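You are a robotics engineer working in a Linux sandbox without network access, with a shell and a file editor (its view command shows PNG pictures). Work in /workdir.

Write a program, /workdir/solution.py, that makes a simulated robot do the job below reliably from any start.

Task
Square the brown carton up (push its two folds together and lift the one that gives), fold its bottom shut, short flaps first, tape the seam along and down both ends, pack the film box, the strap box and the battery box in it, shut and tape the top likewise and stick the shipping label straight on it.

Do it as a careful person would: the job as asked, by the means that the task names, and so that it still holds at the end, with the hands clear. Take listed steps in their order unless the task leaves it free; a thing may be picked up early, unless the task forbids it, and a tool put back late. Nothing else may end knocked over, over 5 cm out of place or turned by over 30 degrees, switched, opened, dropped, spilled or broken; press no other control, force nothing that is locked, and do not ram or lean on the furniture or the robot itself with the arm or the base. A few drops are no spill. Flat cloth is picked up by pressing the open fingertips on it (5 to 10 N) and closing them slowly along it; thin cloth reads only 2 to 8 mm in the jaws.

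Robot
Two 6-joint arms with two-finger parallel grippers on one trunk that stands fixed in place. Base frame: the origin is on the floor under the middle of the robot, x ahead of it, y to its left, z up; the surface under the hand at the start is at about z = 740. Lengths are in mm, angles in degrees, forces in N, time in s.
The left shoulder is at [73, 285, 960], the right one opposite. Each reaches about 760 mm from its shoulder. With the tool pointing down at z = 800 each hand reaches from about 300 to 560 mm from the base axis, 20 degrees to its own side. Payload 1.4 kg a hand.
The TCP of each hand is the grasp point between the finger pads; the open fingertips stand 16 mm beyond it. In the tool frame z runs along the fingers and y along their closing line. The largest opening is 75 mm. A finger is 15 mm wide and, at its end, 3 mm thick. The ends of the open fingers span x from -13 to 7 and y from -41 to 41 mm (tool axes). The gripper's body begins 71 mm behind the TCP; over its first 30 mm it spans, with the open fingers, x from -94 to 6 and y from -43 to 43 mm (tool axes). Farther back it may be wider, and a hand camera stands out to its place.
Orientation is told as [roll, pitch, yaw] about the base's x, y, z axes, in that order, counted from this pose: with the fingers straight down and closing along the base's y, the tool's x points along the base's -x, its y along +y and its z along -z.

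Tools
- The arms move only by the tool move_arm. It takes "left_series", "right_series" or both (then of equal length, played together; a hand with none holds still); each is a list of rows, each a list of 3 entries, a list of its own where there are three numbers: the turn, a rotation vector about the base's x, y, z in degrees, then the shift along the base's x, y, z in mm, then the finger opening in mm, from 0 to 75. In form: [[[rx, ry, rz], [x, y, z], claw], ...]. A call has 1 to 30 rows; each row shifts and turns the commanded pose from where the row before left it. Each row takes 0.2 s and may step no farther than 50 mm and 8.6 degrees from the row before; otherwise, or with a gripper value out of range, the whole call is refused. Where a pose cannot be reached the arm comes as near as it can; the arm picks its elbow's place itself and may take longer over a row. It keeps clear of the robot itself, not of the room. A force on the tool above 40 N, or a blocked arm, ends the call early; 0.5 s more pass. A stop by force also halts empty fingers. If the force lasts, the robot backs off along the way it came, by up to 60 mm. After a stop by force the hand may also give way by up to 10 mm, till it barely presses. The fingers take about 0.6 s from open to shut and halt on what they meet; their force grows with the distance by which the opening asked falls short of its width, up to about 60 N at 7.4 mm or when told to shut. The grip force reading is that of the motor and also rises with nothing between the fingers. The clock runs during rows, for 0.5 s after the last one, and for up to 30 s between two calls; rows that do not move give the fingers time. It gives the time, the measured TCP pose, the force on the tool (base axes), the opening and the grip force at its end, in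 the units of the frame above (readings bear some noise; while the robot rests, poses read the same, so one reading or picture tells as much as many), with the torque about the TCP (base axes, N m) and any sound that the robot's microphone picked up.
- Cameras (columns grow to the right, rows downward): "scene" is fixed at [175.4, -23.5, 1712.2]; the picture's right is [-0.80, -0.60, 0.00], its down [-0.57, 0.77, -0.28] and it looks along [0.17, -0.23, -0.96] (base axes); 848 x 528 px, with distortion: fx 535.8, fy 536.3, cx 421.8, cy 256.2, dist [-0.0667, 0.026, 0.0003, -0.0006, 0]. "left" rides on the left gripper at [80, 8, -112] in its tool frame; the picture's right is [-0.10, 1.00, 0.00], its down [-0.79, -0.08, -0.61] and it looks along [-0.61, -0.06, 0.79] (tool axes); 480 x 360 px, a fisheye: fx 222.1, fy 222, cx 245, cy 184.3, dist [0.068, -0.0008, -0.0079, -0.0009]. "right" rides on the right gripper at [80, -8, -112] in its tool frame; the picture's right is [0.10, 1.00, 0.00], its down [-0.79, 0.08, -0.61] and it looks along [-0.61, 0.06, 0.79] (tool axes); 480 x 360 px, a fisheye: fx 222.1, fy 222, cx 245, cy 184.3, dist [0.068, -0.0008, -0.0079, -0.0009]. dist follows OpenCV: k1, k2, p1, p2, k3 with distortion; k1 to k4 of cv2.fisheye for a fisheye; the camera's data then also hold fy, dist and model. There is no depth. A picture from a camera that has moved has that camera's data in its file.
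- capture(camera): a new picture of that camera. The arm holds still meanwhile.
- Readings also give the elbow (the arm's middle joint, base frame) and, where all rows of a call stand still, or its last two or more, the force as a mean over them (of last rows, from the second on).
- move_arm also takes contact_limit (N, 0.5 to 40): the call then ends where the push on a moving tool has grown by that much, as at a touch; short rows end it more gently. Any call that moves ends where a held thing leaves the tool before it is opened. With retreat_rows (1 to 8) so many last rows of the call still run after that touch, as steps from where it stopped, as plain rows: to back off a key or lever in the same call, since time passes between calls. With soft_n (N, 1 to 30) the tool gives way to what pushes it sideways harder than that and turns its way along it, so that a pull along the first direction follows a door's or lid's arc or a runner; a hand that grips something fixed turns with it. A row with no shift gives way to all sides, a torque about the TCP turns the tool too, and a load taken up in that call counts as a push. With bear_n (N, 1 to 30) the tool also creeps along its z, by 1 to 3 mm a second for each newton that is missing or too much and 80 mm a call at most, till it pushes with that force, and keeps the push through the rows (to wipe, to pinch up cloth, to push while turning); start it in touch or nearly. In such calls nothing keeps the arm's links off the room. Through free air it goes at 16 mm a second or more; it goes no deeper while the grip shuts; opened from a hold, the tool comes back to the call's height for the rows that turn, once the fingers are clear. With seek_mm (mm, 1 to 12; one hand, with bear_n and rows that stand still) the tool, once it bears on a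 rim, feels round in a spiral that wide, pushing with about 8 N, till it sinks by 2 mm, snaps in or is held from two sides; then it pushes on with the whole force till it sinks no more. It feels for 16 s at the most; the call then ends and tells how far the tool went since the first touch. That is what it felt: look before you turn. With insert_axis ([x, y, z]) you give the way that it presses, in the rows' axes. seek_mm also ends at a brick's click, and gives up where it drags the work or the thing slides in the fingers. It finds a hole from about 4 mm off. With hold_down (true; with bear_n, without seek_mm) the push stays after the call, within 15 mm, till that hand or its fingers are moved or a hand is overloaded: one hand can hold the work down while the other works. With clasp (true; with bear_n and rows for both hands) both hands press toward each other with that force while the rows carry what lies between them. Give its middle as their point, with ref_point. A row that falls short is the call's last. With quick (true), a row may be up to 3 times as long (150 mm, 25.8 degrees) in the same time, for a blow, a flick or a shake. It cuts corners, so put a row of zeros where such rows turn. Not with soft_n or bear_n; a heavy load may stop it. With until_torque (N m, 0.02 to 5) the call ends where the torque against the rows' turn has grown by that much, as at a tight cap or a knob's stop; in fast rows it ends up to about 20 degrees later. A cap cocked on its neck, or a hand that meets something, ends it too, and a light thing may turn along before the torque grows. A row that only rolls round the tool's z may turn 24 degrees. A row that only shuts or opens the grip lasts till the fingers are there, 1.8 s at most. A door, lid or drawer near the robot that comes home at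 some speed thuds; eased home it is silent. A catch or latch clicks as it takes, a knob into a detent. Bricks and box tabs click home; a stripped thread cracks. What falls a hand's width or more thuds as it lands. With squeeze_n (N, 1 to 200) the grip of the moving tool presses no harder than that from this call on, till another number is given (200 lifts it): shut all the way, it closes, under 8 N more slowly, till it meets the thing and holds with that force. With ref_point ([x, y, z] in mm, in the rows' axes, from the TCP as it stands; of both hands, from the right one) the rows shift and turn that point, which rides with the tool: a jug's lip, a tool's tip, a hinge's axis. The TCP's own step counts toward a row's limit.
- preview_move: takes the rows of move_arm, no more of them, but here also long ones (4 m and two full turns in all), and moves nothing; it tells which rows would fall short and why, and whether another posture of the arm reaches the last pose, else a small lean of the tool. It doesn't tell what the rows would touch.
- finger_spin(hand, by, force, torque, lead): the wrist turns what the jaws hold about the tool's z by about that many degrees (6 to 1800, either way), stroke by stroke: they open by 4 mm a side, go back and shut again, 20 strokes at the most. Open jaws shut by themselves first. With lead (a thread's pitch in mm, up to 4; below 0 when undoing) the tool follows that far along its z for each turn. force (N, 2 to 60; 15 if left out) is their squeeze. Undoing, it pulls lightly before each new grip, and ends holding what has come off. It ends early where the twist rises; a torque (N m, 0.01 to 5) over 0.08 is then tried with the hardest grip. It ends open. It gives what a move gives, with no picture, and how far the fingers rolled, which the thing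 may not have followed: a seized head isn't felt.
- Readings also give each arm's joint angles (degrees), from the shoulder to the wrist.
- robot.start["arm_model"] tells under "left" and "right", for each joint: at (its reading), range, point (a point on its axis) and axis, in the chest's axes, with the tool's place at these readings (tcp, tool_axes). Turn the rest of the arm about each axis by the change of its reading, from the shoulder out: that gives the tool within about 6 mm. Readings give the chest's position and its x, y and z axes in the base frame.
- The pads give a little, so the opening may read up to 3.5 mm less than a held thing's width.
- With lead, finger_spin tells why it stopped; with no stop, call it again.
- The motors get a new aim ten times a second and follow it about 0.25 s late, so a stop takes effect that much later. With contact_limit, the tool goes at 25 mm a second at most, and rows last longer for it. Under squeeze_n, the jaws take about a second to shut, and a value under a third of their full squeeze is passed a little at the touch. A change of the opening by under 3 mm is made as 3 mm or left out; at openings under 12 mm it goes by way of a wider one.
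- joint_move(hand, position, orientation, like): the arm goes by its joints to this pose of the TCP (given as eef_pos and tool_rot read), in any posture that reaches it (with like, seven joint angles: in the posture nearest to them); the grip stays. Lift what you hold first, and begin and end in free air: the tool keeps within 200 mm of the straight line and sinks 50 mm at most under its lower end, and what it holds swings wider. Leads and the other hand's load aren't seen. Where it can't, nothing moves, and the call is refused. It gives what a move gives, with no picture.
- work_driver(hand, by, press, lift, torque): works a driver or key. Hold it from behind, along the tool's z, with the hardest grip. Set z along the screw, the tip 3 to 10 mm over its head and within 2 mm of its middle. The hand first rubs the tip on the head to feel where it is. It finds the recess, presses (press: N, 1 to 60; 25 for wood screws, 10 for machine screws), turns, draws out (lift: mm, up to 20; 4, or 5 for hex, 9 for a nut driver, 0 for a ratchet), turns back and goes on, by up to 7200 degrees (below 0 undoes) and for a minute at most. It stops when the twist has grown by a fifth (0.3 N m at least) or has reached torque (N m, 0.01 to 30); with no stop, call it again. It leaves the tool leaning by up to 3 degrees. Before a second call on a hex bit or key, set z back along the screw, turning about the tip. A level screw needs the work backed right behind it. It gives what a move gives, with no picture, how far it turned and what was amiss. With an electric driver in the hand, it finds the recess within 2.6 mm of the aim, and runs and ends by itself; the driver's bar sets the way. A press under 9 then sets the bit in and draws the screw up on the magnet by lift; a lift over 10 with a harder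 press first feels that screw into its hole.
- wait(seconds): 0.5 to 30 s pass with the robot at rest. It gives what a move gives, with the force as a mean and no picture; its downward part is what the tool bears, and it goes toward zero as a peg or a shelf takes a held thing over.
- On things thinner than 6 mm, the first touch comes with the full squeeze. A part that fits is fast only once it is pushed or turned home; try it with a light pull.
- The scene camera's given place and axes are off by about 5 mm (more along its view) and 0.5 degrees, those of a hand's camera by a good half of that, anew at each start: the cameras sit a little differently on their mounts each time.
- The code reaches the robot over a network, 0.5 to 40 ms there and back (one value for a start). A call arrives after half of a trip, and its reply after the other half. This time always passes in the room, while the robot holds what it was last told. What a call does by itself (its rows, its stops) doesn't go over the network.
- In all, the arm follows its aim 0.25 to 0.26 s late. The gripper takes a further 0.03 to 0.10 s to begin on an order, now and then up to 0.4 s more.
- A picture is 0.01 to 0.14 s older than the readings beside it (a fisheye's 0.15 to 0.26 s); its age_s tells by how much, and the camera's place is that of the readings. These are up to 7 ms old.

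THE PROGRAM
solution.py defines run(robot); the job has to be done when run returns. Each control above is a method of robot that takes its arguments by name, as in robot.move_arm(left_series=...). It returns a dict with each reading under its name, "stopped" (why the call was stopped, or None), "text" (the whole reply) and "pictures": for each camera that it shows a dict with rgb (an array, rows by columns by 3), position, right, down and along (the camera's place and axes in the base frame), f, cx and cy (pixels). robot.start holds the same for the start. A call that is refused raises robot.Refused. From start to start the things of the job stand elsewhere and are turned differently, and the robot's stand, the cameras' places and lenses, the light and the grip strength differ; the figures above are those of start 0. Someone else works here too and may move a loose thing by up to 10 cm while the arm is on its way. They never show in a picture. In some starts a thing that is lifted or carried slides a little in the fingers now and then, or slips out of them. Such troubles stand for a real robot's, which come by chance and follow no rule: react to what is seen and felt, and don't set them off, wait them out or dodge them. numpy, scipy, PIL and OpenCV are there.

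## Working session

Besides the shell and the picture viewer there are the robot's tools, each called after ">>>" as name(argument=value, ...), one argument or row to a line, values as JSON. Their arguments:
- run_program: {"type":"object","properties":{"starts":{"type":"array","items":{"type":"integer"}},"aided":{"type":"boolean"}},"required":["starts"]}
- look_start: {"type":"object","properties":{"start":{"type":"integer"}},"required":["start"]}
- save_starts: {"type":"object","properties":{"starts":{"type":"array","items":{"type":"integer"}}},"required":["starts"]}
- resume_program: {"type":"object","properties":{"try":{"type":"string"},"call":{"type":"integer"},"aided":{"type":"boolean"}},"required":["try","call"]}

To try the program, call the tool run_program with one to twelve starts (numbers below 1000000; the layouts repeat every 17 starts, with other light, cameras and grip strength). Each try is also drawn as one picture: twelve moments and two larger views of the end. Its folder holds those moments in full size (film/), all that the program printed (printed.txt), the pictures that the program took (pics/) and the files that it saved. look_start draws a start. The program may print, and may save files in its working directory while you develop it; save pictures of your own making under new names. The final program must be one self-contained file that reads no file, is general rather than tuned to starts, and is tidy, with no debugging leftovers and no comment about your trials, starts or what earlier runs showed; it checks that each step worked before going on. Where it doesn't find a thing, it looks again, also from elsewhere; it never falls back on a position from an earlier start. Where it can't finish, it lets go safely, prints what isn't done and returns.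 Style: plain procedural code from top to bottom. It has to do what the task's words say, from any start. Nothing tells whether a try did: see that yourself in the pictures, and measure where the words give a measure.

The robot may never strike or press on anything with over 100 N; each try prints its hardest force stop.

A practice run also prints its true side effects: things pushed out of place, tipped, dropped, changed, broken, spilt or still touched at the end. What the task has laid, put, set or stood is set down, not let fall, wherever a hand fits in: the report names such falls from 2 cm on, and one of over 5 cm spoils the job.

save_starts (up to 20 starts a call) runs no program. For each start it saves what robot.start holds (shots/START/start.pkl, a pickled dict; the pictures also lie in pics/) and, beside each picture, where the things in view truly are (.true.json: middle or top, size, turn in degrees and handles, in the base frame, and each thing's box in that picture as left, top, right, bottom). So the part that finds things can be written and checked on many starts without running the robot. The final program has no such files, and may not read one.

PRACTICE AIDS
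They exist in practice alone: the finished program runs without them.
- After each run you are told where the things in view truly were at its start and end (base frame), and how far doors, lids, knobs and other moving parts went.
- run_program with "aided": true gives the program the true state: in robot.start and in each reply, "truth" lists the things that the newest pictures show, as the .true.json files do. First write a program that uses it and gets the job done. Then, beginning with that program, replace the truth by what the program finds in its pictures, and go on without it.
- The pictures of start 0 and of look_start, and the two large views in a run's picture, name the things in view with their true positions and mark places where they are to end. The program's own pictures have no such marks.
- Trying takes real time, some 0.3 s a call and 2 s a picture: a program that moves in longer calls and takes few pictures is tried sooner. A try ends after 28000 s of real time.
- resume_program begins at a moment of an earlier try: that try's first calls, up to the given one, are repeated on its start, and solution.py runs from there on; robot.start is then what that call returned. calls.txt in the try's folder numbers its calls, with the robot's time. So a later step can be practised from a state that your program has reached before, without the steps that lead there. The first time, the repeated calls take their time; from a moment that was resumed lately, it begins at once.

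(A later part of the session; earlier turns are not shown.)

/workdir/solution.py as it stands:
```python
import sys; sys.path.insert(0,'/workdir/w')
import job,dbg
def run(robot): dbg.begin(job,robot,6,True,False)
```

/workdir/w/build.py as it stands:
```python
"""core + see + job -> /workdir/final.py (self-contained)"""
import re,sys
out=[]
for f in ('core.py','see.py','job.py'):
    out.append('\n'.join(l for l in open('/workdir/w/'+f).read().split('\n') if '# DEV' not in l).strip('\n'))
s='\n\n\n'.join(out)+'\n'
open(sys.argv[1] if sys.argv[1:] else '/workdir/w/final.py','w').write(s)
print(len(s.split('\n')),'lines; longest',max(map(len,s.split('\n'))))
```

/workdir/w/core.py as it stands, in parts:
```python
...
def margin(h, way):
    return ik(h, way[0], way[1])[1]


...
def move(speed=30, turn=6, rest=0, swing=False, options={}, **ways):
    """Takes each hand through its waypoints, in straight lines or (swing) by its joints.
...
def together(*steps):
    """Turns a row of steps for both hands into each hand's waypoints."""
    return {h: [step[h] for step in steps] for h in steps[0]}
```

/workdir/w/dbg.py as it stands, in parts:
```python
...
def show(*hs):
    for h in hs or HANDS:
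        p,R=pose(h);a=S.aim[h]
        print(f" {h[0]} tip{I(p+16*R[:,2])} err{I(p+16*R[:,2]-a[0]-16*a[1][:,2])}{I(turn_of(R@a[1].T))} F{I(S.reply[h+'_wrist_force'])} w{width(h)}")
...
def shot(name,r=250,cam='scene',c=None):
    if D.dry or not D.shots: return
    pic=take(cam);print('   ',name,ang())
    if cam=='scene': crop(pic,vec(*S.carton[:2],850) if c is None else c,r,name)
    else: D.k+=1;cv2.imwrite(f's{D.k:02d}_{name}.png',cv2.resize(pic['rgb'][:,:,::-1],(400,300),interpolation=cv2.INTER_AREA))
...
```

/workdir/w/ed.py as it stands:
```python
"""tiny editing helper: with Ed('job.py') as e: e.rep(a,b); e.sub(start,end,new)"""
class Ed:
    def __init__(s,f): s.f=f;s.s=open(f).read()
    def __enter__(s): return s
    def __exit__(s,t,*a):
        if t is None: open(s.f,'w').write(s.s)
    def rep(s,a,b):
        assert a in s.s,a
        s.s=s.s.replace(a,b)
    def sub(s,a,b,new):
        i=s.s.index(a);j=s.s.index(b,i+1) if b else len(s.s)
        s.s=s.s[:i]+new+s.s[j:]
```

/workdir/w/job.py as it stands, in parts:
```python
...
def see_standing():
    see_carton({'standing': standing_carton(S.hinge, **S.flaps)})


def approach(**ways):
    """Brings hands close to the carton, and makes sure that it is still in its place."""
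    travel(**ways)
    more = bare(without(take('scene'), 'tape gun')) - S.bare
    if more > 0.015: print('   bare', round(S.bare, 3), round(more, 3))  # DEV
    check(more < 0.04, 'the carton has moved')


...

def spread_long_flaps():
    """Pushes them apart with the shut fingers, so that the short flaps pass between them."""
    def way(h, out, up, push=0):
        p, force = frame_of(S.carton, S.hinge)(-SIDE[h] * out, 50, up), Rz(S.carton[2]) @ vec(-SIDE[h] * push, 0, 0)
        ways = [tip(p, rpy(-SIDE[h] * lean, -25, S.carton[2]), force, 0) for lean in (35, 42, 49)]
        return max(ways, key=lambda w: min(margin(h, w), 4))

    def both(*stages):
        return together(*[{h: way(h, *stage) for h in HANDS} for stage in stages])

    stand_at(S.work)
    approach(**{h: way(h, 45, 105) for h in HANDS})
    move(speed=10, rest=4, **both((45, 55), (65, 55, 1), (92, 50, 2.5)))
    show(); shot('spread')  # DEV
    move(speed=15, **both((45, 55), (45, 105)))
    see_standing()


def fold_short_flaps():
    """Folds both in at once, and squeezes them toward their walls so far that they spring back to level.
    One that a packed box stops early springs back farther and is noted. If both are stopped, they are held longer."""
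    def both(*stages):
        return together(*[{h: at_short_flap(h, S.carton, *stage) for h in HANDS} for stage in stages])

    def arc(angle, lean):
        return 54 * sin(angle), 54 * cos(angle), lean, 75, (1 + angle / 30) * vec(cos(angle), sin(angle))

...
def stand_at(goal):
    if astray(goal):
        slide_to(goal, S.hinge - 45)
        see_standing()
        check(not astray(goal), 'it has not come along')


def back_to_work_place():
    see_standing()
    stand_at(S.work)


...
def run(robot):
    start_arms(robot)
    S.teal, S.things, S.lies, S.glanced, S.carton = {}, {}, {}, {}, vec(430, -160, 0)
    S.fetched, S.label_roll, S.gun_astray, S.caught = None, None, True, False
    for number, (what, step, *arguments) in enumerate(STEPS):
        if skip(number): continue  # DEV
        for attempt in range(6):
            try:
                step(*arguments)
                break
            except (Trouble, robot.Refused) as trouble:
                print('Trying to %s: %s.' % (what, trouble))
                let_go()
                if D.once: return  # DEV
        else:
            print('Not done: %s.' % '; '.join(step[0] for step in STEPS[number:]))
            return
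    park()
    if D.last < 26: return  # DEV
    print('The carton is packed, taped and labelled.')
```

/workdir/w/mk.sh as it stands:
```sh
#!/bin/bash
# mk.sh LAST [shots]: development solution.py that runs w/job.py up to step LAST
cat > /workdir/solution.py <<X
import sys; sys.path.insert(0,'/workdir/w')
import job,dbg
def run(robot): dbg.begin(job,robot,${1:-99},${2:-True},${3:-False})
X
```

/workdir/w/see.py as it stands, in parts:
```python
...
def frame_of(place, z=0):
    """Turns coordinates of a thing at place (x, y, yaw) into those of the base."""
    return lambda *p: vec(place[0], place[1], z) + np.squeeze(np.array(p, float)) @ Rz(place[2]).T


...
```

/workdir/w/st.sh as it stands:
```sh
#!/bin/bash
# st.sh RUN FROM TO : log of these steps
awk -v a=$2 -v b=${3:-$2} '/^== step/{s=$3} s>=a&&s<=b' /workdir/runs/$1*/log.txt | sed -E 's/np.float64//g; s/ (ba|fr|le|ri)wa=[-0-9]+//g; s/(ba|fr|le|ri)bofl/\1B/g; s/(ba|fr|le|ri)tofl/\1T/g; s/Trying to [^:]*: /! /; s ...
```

```bash
cd /workdir/w; N=80 W=170 ./st.sh 120_start251 4 5 6
```

```text
== step 4 call 127 t 263.9
  scene [401 -247 0] q0.79 standing  [331 -247 866] -90.0 90
 l tip[408 -105 945] err[11 35 10][4 -1 3] F[-5 18 7] w74.5
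 r tip[407 -389 941] err[11 -35 6][-7 -4 -2] F[2 -14 8] w74.0
! they catch on the long flaps.
  scene [398 -248 2] q0.76 standing  [329 -248 866] -89.0 90
clasp {'left': (-15, 55), 'right': (-30, 55)} [94 86] 8.5
  P [398 -247 872] 0 theta 180 mid [406 -247 866] grip [-12 -13] [-11 -6] Fy [16 -13]
  P [419 -249 872] 0 theta 180 mid [430 -252 867] grip [-12 -11] [-12 -4] Fy [14 -4]
  P [430 -250 872] 0 theta 180 mid [440 -252 867] grip [-12 -12] [-10 -6] Fy [14 -5]
    carried  baB=4 frB=1 leB=1 riB=2 [363 -252 867] -90.0 90
  scene [432 -250 0] q0.79 standing  [363 -251 866] -90.0 90
 l tip[329 -206 961] err[-12 -6 -6][0 1 -1] F[5 -8 1] w0.0
 r tip[535 -202 969] err[8 -2 2][-1 -2 0] F[-5 0 0] w0.0
    spread  baB=-1 frB=-2 leB=1 leT=2 riB=1 [376 -245 866] -39.0 90
  scene [432 -199 51] q0.71 standing  [376 -245 866] -39.0 90
UNREACH right [ 568. -317. 1070.] [-21.  68.  13. 150.  15. 175.]
UNREACH right [ 568. -317. 1001.] [ -19.   76.   13.  150.   21. -146.]
STOP ['right hand out of reach, approached as far as the arm can: row 1 (row 1: joint 4, 6 at its end (1 is at the shoulder); short by 5.0 mm and 7.0 degrees)']
! an arm was stopped on its way.
  scene [432 -198 51] q0.72 standing  [376 -245 866] -39.0 90
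clasp {'left': (0, 55), 'right': (-40, 55)} [34 -38] 8.5
UNREACH right [ 558. -313.  942.] [-13.  72.  13. 117.  42. -88.]
UNREACH right [ 543. -300.  882.] [-12.  77.  13. 110.  41. -87.]
UNREACH right [ 523. -284.  882.] [-11.  77.  13. 110.  41. -85.]
UNREACH right [ 521. -282.  882.] [-10.  77.  13. 110.  41. -85.]
  P [432 -198 872] 0 theta 180 mid [458 -215 866] grip [-12 -33] [48 57] Fy [7 -4]
  P [431 -233 872] 0 theta 173 mid [414 -237 886] grip [15 12] [14 22] Fy [14 -11]
  P [430 -250 872] 0  Fy [14 -12]
    carried  baB=-1 frB=-1 leT=1 riB=1
  scene [416 -248 -5] q0.86 standing  [344 -242 866] -95.0 90
 l tip[317 -192 958] err[-11 -2 -9][1 1 -1] F[6 -8 2] w0.0
 r tip[527 -211 971] err[14 -4 4][-1 -4 0] F[-8 1 -2] w0.0
    spread  baB=-2 frB=-1 leT=1 riB=1 [356 -236 866] -47.0 90
  scene [419 -200 42] q0.63 standing  [356 -236 866] -47.0 90
UNREACH right [ 537. -339. 1070.] [ -25.   49.   37.  110.   11. -146.]
UNREACH right [ 537. -339. 1001.] [ -22.   70.   13.  134.   24. -116.]
 l tip[333 -123 942] err[-10 3 7][1 1 -2] F[-9 13 2] w74.5
 r tip[507 -297 940] err[17 -15 3][-1 -5 -1] F[-2 -4 3] w74.5
 l tip[339 -130 894] err[-1 -3 25][-2 -1 0] F[0 0 6] w75.0
 r tip[503 -305 879] err[16 -18 9][-3 -5 -1] F[2 -3 3] w74.8
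    arc  baB=-2 baT=1 frB=-3 leB=101 leT=2 riB=17 [355 -237 866] -48.0 90
 l tip[332 -124 877] err[-11 9 3][2 2 0] F[-3 4 5] w19.0
 r tip[488 -293 870] err[7 -10 -5][-3 -2 -1] F[5 -3 1] w19.8
    short  baB=-2 frB=-3 leB=156 leT=1 riB=18 [355 -239 867] -48.0 90
   bent 150 left 154
UNREACH right [ 523. -324. 1011.] [ -19.   67.   13.  129.   29. -103.]
    rest  baB=-2 frB=-1 leB=99 leT=1 riB=17 [334 -217 866] -54.0 90
! they do not go down far enough.
UNREACH right [ 523. -324. 1011.] [ -19.   67.   13.  129.   29. -103.]
UNREACH right [ 522. -365. 1045.] [ -27.   40.   52.   92.   20. -127.]
  right [389 -167 44] q0.77 standing  baB=-2 frB=-1 leB=99 leT=1 riB=17 [334 -217 866] -54.0 90
   refined [385 -165 37] 0.43
clasp {'left': (25, 35), 'right': (-50, 55)} [20 61] 8.5
  P [385 -165 872] 0 theta 180 mid [388 -167 866] grip [1 -12] [-1 -1] Fy [12 -12]
  P [415 -222 872] 0 theta 180 mid [418 -221 868] grip [-3 -11] [-4 -1] Fy [9 -10]
  P [430 -250 872] 0 theta 180 mid [430 -248 867] grip [-3 -13] [-5 1] Fy [14 -11]
    carried  baB=-2 frB=-1 leB=99 leT=1 riB=17 [354 -247 867] -89.0 90
  scene [426 -250 2] q0.61 standing  [354 -247 866] -88.0 90
 l tip[345 -201 962] err[14 1 -5][0 -1 2] F[11 -8 2] w0.0
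 r tip[509 -195 967] err[-9 2 0][0 1 1] F[-14 1 -2] w0.0
    spread  baB=-19 frB=-16 leB=99 leT=1 riB=17 [354 -250 866] -86.0 90
  scene [431 -251 7] q0.57 standing  [356 -256 866] -83.0 90
 l tip[414 -144 930] err[-1 0 -5][0 0 0] F[-7 8 -4] w75.0
 r tip[431 -352 928] err[-7 5 -6][1 2 0] F[7 -5 2] w75.0
 l tip[422 -144 920] err[10 -2 50][-2 -6 0] F[-4 3 17] w74.8
 r tip[432 -367 865] err[-4 -8 -5][-2 1 -1] F[-1 -3 4] w75.0
    arc  baB=-6 frB=-4 frT=-4 leB=92 leT=1 riB=17 [359 -221 866] -85.0 90
 l tip[421 -136 916] err[9 13 40][0 -4 1] F[1 0 9] w19.5
 r tip[430 -362 869] err[-3 -10 -5][-3 1 -1] F[5 -4 1] w21.0
    short  baB=-6 baT=2 frB=-4 frT=-2 leB=92 leT=1 riB=18 [361 -238 866] -85.0 90
   bent 77 left 153
    rest  baB=-6 frB=-4 frT=2 leB=91 leT=1 riB=17 [360 -221 866] -84.0 90
! they do not go down far enough.
  scene [436 -217 6] q0.57 standing  [360 -221 866] -84.0 90
clasp {'left': (-30, 55), 'right': (-30, 55)} [92 88] 8.5
  P [436 -217 872] 0 theta 180 mid [436 -218 866] grip [-5 -13] [-4 -3] Fy [14 -12]
  P [432 -239 872] 0 theta 180 mid [436 -238 867] grip [-6 -12] [-4 -2] Fy [14 -10]
  P [430 -250 872] 0 theta 180 mid [434 -250 866] grip [-6 -12] [-4 -3] Fy [15 -10]
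    carried  baB=-6 frB=-4 frT=1 leB=91 leT=1 riB=17 [358 -247 866] -89.0 90
```

```bash
cd /workdir/w; python3 - <<'E'
from ed import Ed
with Ed('job.py') as e:
    e.sub('def spread_long_flaps(','def fold_short_flaps(','''def spread_long_flaps():
    """Pushes them apart from inside, so that the short flaps pass between them.
    The right fingers are open, which keeps the carton from turning."""
    def both(out, up, push=0):
        W, yaw, force = frame_of(S.carton, S.hinge), S.carton[2], Rz(S.carton[2]) @ vec(push, 0, 0)
        ways = [tip(W(-out, 35, up), rpy(-lean, -25, yaw), -force, 0) for lean in (35, 40, 45)]
        return dict(left=max(ways, key=lambda way: min(margin('left', way), 4)),
                    right=tip(W(out, 18, up), rpy(0, -25, yaw), force, 75))

    stand_at(S.work)
    approach(**both(48, 100))
    move(speed=10, rest=4, **together(both(48, 55), both(65, 55, 1), both(92, 50, 2.5)))
    show(); shot('spread')  # DEV
    move(speed=15, **together(both(48, 55), both(48, 100)))
    see_standing()


''')
E
./mk.sh 5 True True; sed -i 's/if D.once: return  # DEV/if D.once and attempt: return  # DEV/' job.py
```

```text
(no output)
```

>>> resume_program(
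  try="118_start251",
  call=127,
  aided=true,
)

```text
start 251: the program ran to its end; ended at 424 s after 80 calls; force stops 0; side effects: none; picture: runs/121_start251/film.png
truly, at the start (base frame, mm): brown carton middle [575.0, -266.0, 742.0], turned -114.0 degrees; film box middle [681.0, -52.0, 759.0], turned -22.0 degrees; brown carton inside top [534.0, -248.0, 818.0], turned -114.0 degrees; strap box middle [413.0, -71.0, 760.0], turned -21.0 degrees; battery box middle [387.0, 47.0, 755.0], turned 114.0 degrees; shipping label middle [513.0, 119.0, 815.0], turned -69.0 degrees; brown carton back bottom flap middle [434.0, -368.0, 751.0], turned to 0.0 degrees (shut 90.0, open 0.0); brown carton right bottom flap middle [423.0, -402.0, 744.0], turned to -0.0 degrees (shut 90.0, open 0.0); brown carton front bottom flap middle [494.0, -231.0, 742.0], turned to 0.0 degrees (shut 90.0, open 0.0); brown carton left bottom flap middle [511.0, -200.0, 748.0], turned to 0.0 degrees (shut 90.0, open 0.0); brown carton back wall middle [515.0, -403.0, 751.0], turned to 178.0 degrees (shut 90.0, open 0.0); brown carton left wall middle [589.0, -234.0, 748.0], turned to 2.0 degrees (shut 90.0, open 0.0); brown carton back top flap middle [596.0, -439.0, 751.0], turned to 0.0 degrees (shut 90.0, open 0.0); brown carton front top flap middle [656.0, -302.0, 742.0], turned to 0.0 degrees (shut 90.0, open 0.0); brown carton left top flap middle [667.0, -268.0, 748.0], turned to 0.0 degrees (shut 90.0, open 0.0); label feeder middle [537.0, 128.0, 777.0], turned -69.0 degrees
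truly, at the end (base frame, mm): brown carton middle [382.0, -261.0, 866.0], turned -55.0 degrees; film box middle [681.0, -52.0, 759.0], turned -22.0 degrees; brown carton inside top [445.0, -216.0, 911.0], turned -55.0 degrees; strap box middle [393.0, -53.0, 760.0], turned -23.0 degrees; battery box middle [387.0, 47.0, 755.0], turned 114.0 degrees; shipping label middle [513.0, 119.0, 815.0], turned -69.0 degrees
truly, parts that move: brown carton back bottom flap turns from 90 (shut) to 0 (open) degrees: 0 at the start, -12.4 to 80.3 on the way, 45.9 at the end; brown carton right bottom flap turns from 90 (shut) to 0 (open) degrees: -0 at the start, -0 to 161.9 on the way, 95.3 at the end; brown carton front bottom flap turns from 90 (shut) to 0 (open) degrees: 0 at the start, -13.9 to 1.1 on the way, -3.7 at the end; brown carton left bottom flap turns from 90 (shut) to 0 (open) degrees: 0 at the start, 0 to 161.4 on the way, 95.3 at the end; brown carton back wall turns from 90 (shut) to 0 (open) degrees: 178 at the start, 89.9 to 178 on the way, 92.4 at the end; brown carton left wall turns from 90 (shut) to 0 (open) degrees: 2 at the start, 2 to 90.1 on the way, 87.6 at the end; brown carton back top flap turns from 90 (shut) to 0 (open) degrees: 0 at the start, 0 to 4.8 on the way, 0.8 at the end; brown carton front top flap turns from 90 (shut) to 0 (open) degrees: 0 at the start, -3.1 to 1.5 on the way, 1.1 at the end
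```

```bash
cd /workdir/w; N=80 W=170 ./st.sh 121_start251 4 5 6
```

```text
== step 4 call 127 t 263.9
  scene [401 -247 0] q0.79 standing  [331 -247 866] -90.0 90
 l tip[408 -105 943] err[11 35 8][4 0 3] F[-6 18 3] w74.2
 r tip[408 -389 941] err[12 -35 6][-8 -4 -2] F[2 -14 8] w74.0
! they catch on the long flaps.
  scene [396 -247 2] q0.75 standing  [328 -249 866] -89.0 90
clasp {'left': (-15, 55), 'right': (-30, 55)} [95 88] 8.5
  P [397 -247 872] 0 theta 180 mid [404 -247 866] grip [-13 -13] [-12 -6] Fy [16 -14]
  P [419 -249 872] 0 theta 180 mid [430 -252 867] grip [-15 -12] [-10 -5] Fy [14 -5]
  P [430 -250 872] 0 theta 180 mid [440 -254 867] grip [-15 -13] [-9 -6] Fy [14 -4]
    carried  baB=4 frB=1 leB=1 riB=1 [363 -253 867] -88.0 90
  scene [433 -252 2] q0.76 standing  [363 -251 866] -88.0 90
 l tip[350 -218 964] err[12 4 -3][0 -1 2] F[10 -8 3] w0.0
 r tip[520 -231 972] err[-5 -2 5][-1 0 1] F[-13 -2 -3] w75.0
    spread  baB=-12 frB=-14 leB=1 riB=1
  scene [439 -223 33] q0.73 standing  [374 -249 866] -57.0 90
 l tip[370 -131 940] err[-8 5 5][1 0 0] F[-9 12 1] w74.5
 r tip[504 -323 938] err[9 -9 2][-1 -3 -1] F[4 -6 8] w74.8
 l tip[378 -140 875] err[4 -5 6][-2 -1 1] F[6 -9 4] w74.8
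 r tip[486 -315 875] err[-6 3 6][1 1 -1] F[4 -2 5] w75.0
    arc  baB=-2 baT=1 frB=-4 leB=126 riB=130 [381 -257 866] -58.0 90
 l tip[375 -141 866] err[-1 2 -8][1 0 0] F[7 -8 2] w19.5
 r tip[483 -311 868] err[-4 2 -6][-1 1 -1] F[4 0 0] w18.8
    short  baB=-2 frB=-4 riB=162 [381 -258 867] -57.0 90
   bent 156 left 156
    rest  baB=-2 frB=-4 leB=104 riB=104 [382 -257 866] -57.0 90
== step 5 call 184 t 374.4
  scene [439 -215 34] q0.89 standing  [382 -257 866] -57.0 90
 l tip[408 -133 924] err[-3 0 -1][0 1 0] F[0 2 8] w2.5
    down  baB=80 frB=-4 frT=1 leB=95 riB=96 [383 -261 867] -55.0 90
    let go  baB=46 frB=-4 frT=1 leB=95 riB=95 [382 -261 866] -55.0 90
```

```bash
cd /workdir/runs/121_start251; ls s*.png; python3 -c "
import cv2,glob,numpy as np
f=sorted(glob.glob('s*.png'))
f=[x for x in f if 'spread' in x][0]
i=int(f[1:3])
ims=[cv2.imread(glob.glob('s%02d*'%k)[0]) for k in (i-1,i,i+1)]
cv2.imwrite('/tmp/a.png',np.hstack(ims))"
```

```text
s01_see.png
s02_see.png
s03_carried.png
s04_see.png
s05_spread.png
s06_see.png
s07_arc.png
s08_short.png
s09_rest.png
s10_see.png
s11_down.png
s12_let go.png
```

View /tmp/a.png

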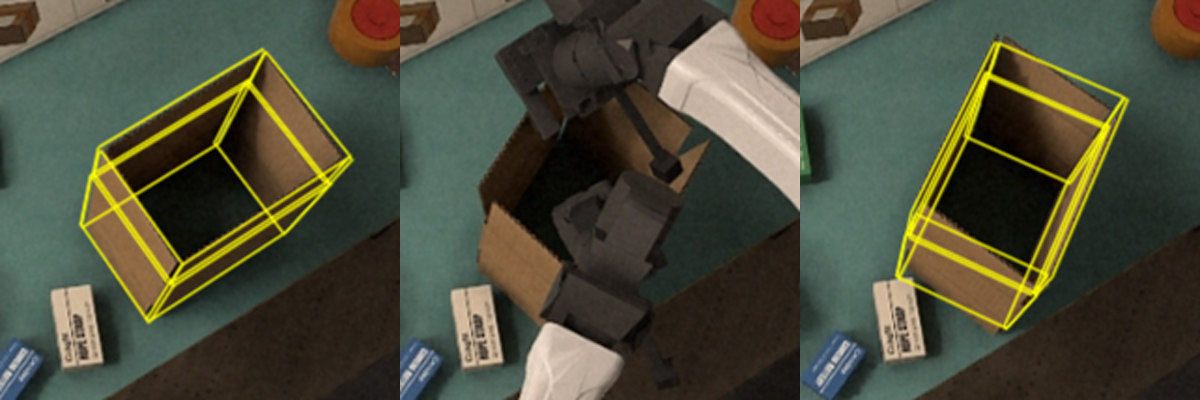

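```bash
cd /workdir/w; python3 - <<'E'
from ed import Ed
with Ed('job.py') as e:
    e.rep("W(-out, 35, up)","W(-out, 27, up)")
    e.rep("tip(W(out, 18, up), rpy(0, -25, yaw), force, 75)","tip(W(out, 32, up), rpy(12, -25, yaw), force, 75)")
    e.rep("""both(48, 55), both(48, 100)))
    see_standing()
""","""both(48, 55), both(48, 100)))
    back_to_work_place()
""")
E
./mk.sh 4 True True
```

```text
(no output)
```

>>> resume_program(
  try="118_start251",
  call=127,
  aided=true,
)

```text
start 251: the program ran to its end; ended at 411 s after 78 calls; force stops 0; side effects: none; picture: runs/122_start251/film.png
truly, at the start (base frame, mm): brown carton middle [575.0, -266.0, 742.0], turned -114.0 degrees; film box middle [681.0, -52.0, 759.0], turned -22.0 degrees; brown carton inside top [534.0, -248.0, 818.0], turned -114.0 degrees; strap box middle [413.0, -71.0, 760.0], turned -21.0 degrees; battery box middle [387.0, 47.0, 755.0], turned 114.0 degrees; shipping label middle [513.0, 119.0, 815.0], turned -69.0 degrees; brown carton back bottom flap middle [434.0, -368.0, 751.0], turned to 0.0 degrees (shut 90.0, open 0.0); brown carton right bottom flap middle [423.0, -402.0, 744.0], turned to -0.0 degrees (shut 90.0, open 0.0); brown carton front bottom flap middle [494.0, -231.0, 742.0], turned to 0.0 degrees (shut 90.0, open 0.0); brown carton left bottom flap middle [511.0, -200.0, 748.0], turned to 0.0 degrees (shut 90.0, open 0.0); brown carton back wall middle [515.0, -403.0, 751.0], turned to 178.0 degrees (shut 90.0, open 0.0); brown carton left wall middle [589.0, -234.0, 748.0], turned to 2.0 degrees (shut 90.0, open 0.0); brown carton back top flap middle [596.0, -439.0, 751.0], turned to 0.0 degrees (shut 90.0, open 0.0);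 brown carton front top flap middle [656.0, -302.0, 742.0], turned to 0.0 degrees (shut 90.0, open 0.0); brown carton left top flap middle [667.0, -268.0, 748.0], turned to 0.0 degrees (shut 90.0, open 0.0); label feeder middle [537.0, 128.0, 777.0], turned -69.0 degrees
truly, at the end (base frame, mm): brown carton middle [358.0, -248.0, 866.0], turned -89.0 degrees; film box middle [681.0, -52.0, 759.0], turned -22.0 degrees; brown carton inside top [435.0, -247.0, 911.0], turned -89.0 degrees; strap box middle [393.0, -53.0, 760.0], turned -23.0 degrees; battery box middle [387.0, 47.0, 755.0], turned 114.0 degrees; shipping label middle [513.0, 119.0, 815.0], turned -69.0 degrees
truly, parts that move: brown carton back bottom flap turns from 90 (shut) to 0 (open) degrees: 0 at the start, -14.3 to 3.7 on the way, -2.1 at the end; brown carton right bottom flap turns from 90 (shut) to 0 (open) degrees: -0 at the start, -0 to 160 on the way, 93.4 at the end; brown carton front bottom flap turns from 90 (shut) to 0 (open) degrees: 0 at the start, -15.4 to 1.1 on the way, -3 at the end; brown carton left bottom flap turns from 90 (shut) to 0 (open) degrees: 0 at the start, 0 to 160.5 on the way, 93.4 at the end; brown carton back wall turns from 90 (shut) to 0 (open) degrees: 178 at the start, 88.9 to 178 on the way, 91.8 at the end; brown carton left wall turns from 90 (shut) to 0 (open) degrees: 2 at the start, 2 to 91.1 on the way, 88.2 at the end; brown carton back top flap turns from 90 (shut) to 0 (open) degrees: 0 at the start, 0 to 4.6 on the way, 0.6 at the end; brown carton front top flap turns from 90 (shut) to 0 (open) degrees: 0 at the start, -3 to 1.6 on the way, 1 at the end
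```

```bash
cd /workdir/w; N=80 W=170 ./st.sh 122_start251 4 5 6
```

```text
== step 4 call 127 t 263.9
  scene [401 -247 0] q0.79 standing  [331 -247 866] -90.0 90
 l tip[409 -105 944] err[12 35 9][4 0 3] F[-6 18 4] w74.5
 r tip[407 -389 941] err[11 -35 6][-7 -4 -2] F[2 -14 8] w74.0
! they catch on the long flaps.
  scene [397 -248 3] q0.76 standing  [327 -249 866] -89.0 90
clasp {'left': (-10, 45), 'right': (-35, 55)} [93 84] 8.5
  P [397 -248 872] 0 theta 180 mid [406 -248 866] grip [-12 -13] [-12 -6] Fy [16 -14]
  P [419 -249 872] 0 theta 180 mid [430 -251 867] grip [-11 -11] [-12 -5] Fy [12 -6]
  P [430 -250 872] 0 theta 180 mid [440 -252 867] grip [-11 -11] [-13 -5] Fy [14 -4]
    carried  baB=4 frB=1 frT=1 leB=2 riB=2 [363 -252 867] -91.0 90
  scene [432 -249 0] q0.81 standing  [363 -251 866] -91.0 90
 l tip[356 -217 960] err[15 5 -7][0 -1 2] F[12 -9 3] w0.0
 r tip[518 -215 969] err[-8 3 2][0 1 1] F[-15 -1 -3] w75.0
    spread  baB=-14 frB=-15 leB=1 riB=1
  scene [435 -243 11] q0.78 standing  [364 -251 866] -79.0 90
clasp {'left': (-20, 55), 'right': (-40, 55)} [94 78] 8.5
  P [435 -244 872] 0 theta 180 mid [440 -243 866] grip [-18 -9] [-2 -1] Fy [17 -12]
  P [432 -248 872] 0 theta 180 mid [438 -248 868] grip [-10 -9] [-8 -2] Fy [14 -12]
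  P [430 -250 872] 0 theta 180 mid [436 -250 867] grip [-11 -9] [-8 -2] Fy [14 -12]
    carried  baB=-2 frB=-3 leB=1 riB=1 [360 -249 867] -89.0 90
  scene [431 -249 1] q0.83 standing  [360 -249 866] -89.0 90
 l tip[423 -135 941] err[-2 7 6][0 0 1] F[-6 11 1] w74.8
 r tip[429 -360 937] err[0 -4 3][-1 -1 -1] F[5 -8 5] w74.8
 l tip[421 -151 880] err[-1 -10 10][-3 -1 0] F[-8 9 2] w75.0
 r tip[424 -353 872] err[-2 4 2][1 0 0] F[1 1 6] w75.0
    arc  baB=-2 frB=-3 frT=1 leB=118 riB=131 [360 -247 866] -89.0 90
 l tip[417 -148 869] err[-4 0 -6][1 0 1] F[1 -2 0] w19.2
 r tip[416 -349 872] err[-8 2 -3][-1 2 -1] F[6 -1 0] w19.0
    short  baB=-2 frB=-3 frT=1 riB=160 [357 -250 866] -90.0 90
   bent 154 right 156
    rest  baB=-2 frB=-3 leB=93 riB=93 [358 -248 866] -89.0 90
== step 5 call 202 t 402.5
END t 410.9 calls 205
```

```bash
cd /workdir/w; sed -i 's/if D.once and attempt: return  # DEV/if D.once: return  # DEV/' job.py; N=40 W=200 ./st.sh 118_start247 24; N=30 W=200 ./st.sh 118_start252 13;  N=30 W=200 ./st.sh 118_start255 12; N=30 W=200 ./st.sh 118_start257 15
```

```text
== step 24 call 720 t 1515.1
  see label scene [452 229 -7] q0.69  true [459 227 815] -96.0
label (-90, 30) -1
  see label left [448 229 -6] q0.76  true [459 227 815] -96.0
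STOP row 1 (left hand): the force on the tool passed its limit at 40 N 
 l tip[417 238 826] err[0 0 0][0 0 0] F[0 0 -1] w0.4
    label  baT=90 frT=90 leT=90 [503 -185 792] -89.0 90
 l tip[373 239 956] err[7 1 1][1 -1 0] F[-4 2 -3] w0.4
== step 13 call 420 t 855.9
  scene [403 -178 4] q0.85 standing  [320 -182 792] 92.0 90
  see film box scene [436 70 -16] q0.86  true [429 71 759] -17.0
 direct film box 16 180 (0, -8, -12)
  see film box right [448 79 -17] q0.79  true [429 71 759] -17.0
UNREACH right [454.  70. 809.] [37. 81. 13. 80. 83. 50.]
UNREACH right [456.  77. 775.] [38. 85. 13. 76. 83. 50.]
STOP ["right hand out of reach, approached as far as the arm can: row 2 (row 2: the arm can't take that pose from this posture; short by 12.0 mm and 2.0 degrees)"]
! an arm was stopped on its way.
  scene [397 -190 0] q0.86 standing  [314 -193 792] 90.0 90
  see film box scene [430 66 -16] q0.85  true [423 67 759] -16.0
 direct film box 26 180 (0, -8, -12)
  see film box right [435 73 -16] q0.80  true [423 67 759] -16.0
 r tip[451 77 771] err[8 3 11][1 -1 0] F[0 0 2] w75.0
 r tip[452 84 767] err[6 2 8][1 -2 0] F[2 1 1] w75.0
 r tip[430 57 792] err[-11 -7 -17][-2 3 0] F[-2 -1 -4] w58.0
 r tip[430 -195 779] err[-2 -1 5][0 0 0] F[2 0 7] w57.7
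    in  baB=90 baT=-1 frB=90 leB=90 riB=90 [314 -193 793] 90.0 90
== step 12 call 346 t 731.8
  scene [413 -273 -2] q0.89 standing  [343 -278 792] 88.0 89
  see film box scene [480 -85 4] q0.83  true [486 -84 759] -180.0
  see strap box scene [309 -68 32] q0.93  true [314 -70 760] 33.0
 direct strap box 30 180 (0, -8, 0)
  see strap box right [307 -64 33] q0.88  true [314 -70 760] 33.0
 r tip[313 -58 758] err[0 1 -3][0 0 -1] F[2 1 2] w75.0
 r tip[313 -59 806] err[0 1 -5][0 1 -1] F[0 -1 -6] w47.3
 r tip[388 -271 774] err[10 3 -1][1 -2 -1] F[1 0 4] w47.3
    in  baB=90 frB=90 frT=1 leB=90 riB=90 [347 -283 794] 89.0 91
STOP ["right hand out of reach, approached as far as the arm can: row 1 (row 1: the arm can't take that pose from this posture; short by 0.0 mm and 3.0 degrees)"]
== step 15 call 442 t 932.7
  scene [434 -243 5] q0.66 standing  [366 -256 792] 95.0 90
clasp {'left': (-55, 55), 'right': (-30, 55)} [65 90] 8.5
  P [434 -243 801] 0 theta 180 mid [442 -244 792] grip [-6 -16] [-15 0] Fy [13 -13]
STOP row 10 (left hand): the arm was blocked (hand on something outside)
! an arm was stopped on its way.
  scene [434 -195 0] q0.67 standing  [365 -200 792] 89.0 90
```

```bash
cd /workdir/runs/118_start247; sed -n 722,740p calls.txt | cut -c1-260; ls s*label*; tail -3 calls.txt | cut -c1-200; cd ..; grep -l "passed its limit" 11[2-8]*/log.txt | while read f; do echo $f $(awk '/^== step/{s=$3} /passed its limit/{printf "step %s ",s}' $f); done
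```

```text
722 1521.7 s move_arm
723 1523.4 s move_arm
724 1524.5 s move_arm
725 1524.5 s capture
726 1525.7 s move_arm
727 1528.0 s move_arm
728 1529.3 s move_arm
729 1530.1 s move_arm
730 1530.9 s joint_move
731 1531.6 s joint_move
732 1532.9 s move_arm
733 1532.9 s capture
734 1535.7 s move_arm
735 1537.6 s move_arm
736 1538.5 s move_arm
737 1541.8 s move_arm
738 1541.8 s capture
739 1541.8 s capture
740 1548.5 s move_arm
s72_label.png
780 1626.4 s capture
781 1633.0 s move_arm
782 1636.4 s move_arm
112_start214/log.txt step 7 step 16 step 16 step 16 step 16
113_start227/log.txt step 24
118_start247/log.txt step 24
```

```bash
cd /workdir/w; ./mk.sh 99 True False; python3 build.py /workdir/w/final.py; python3 lint.py final.py | grep undefined; awk 'length>120' final.py
```

```text
1922 lines; longest 120
```

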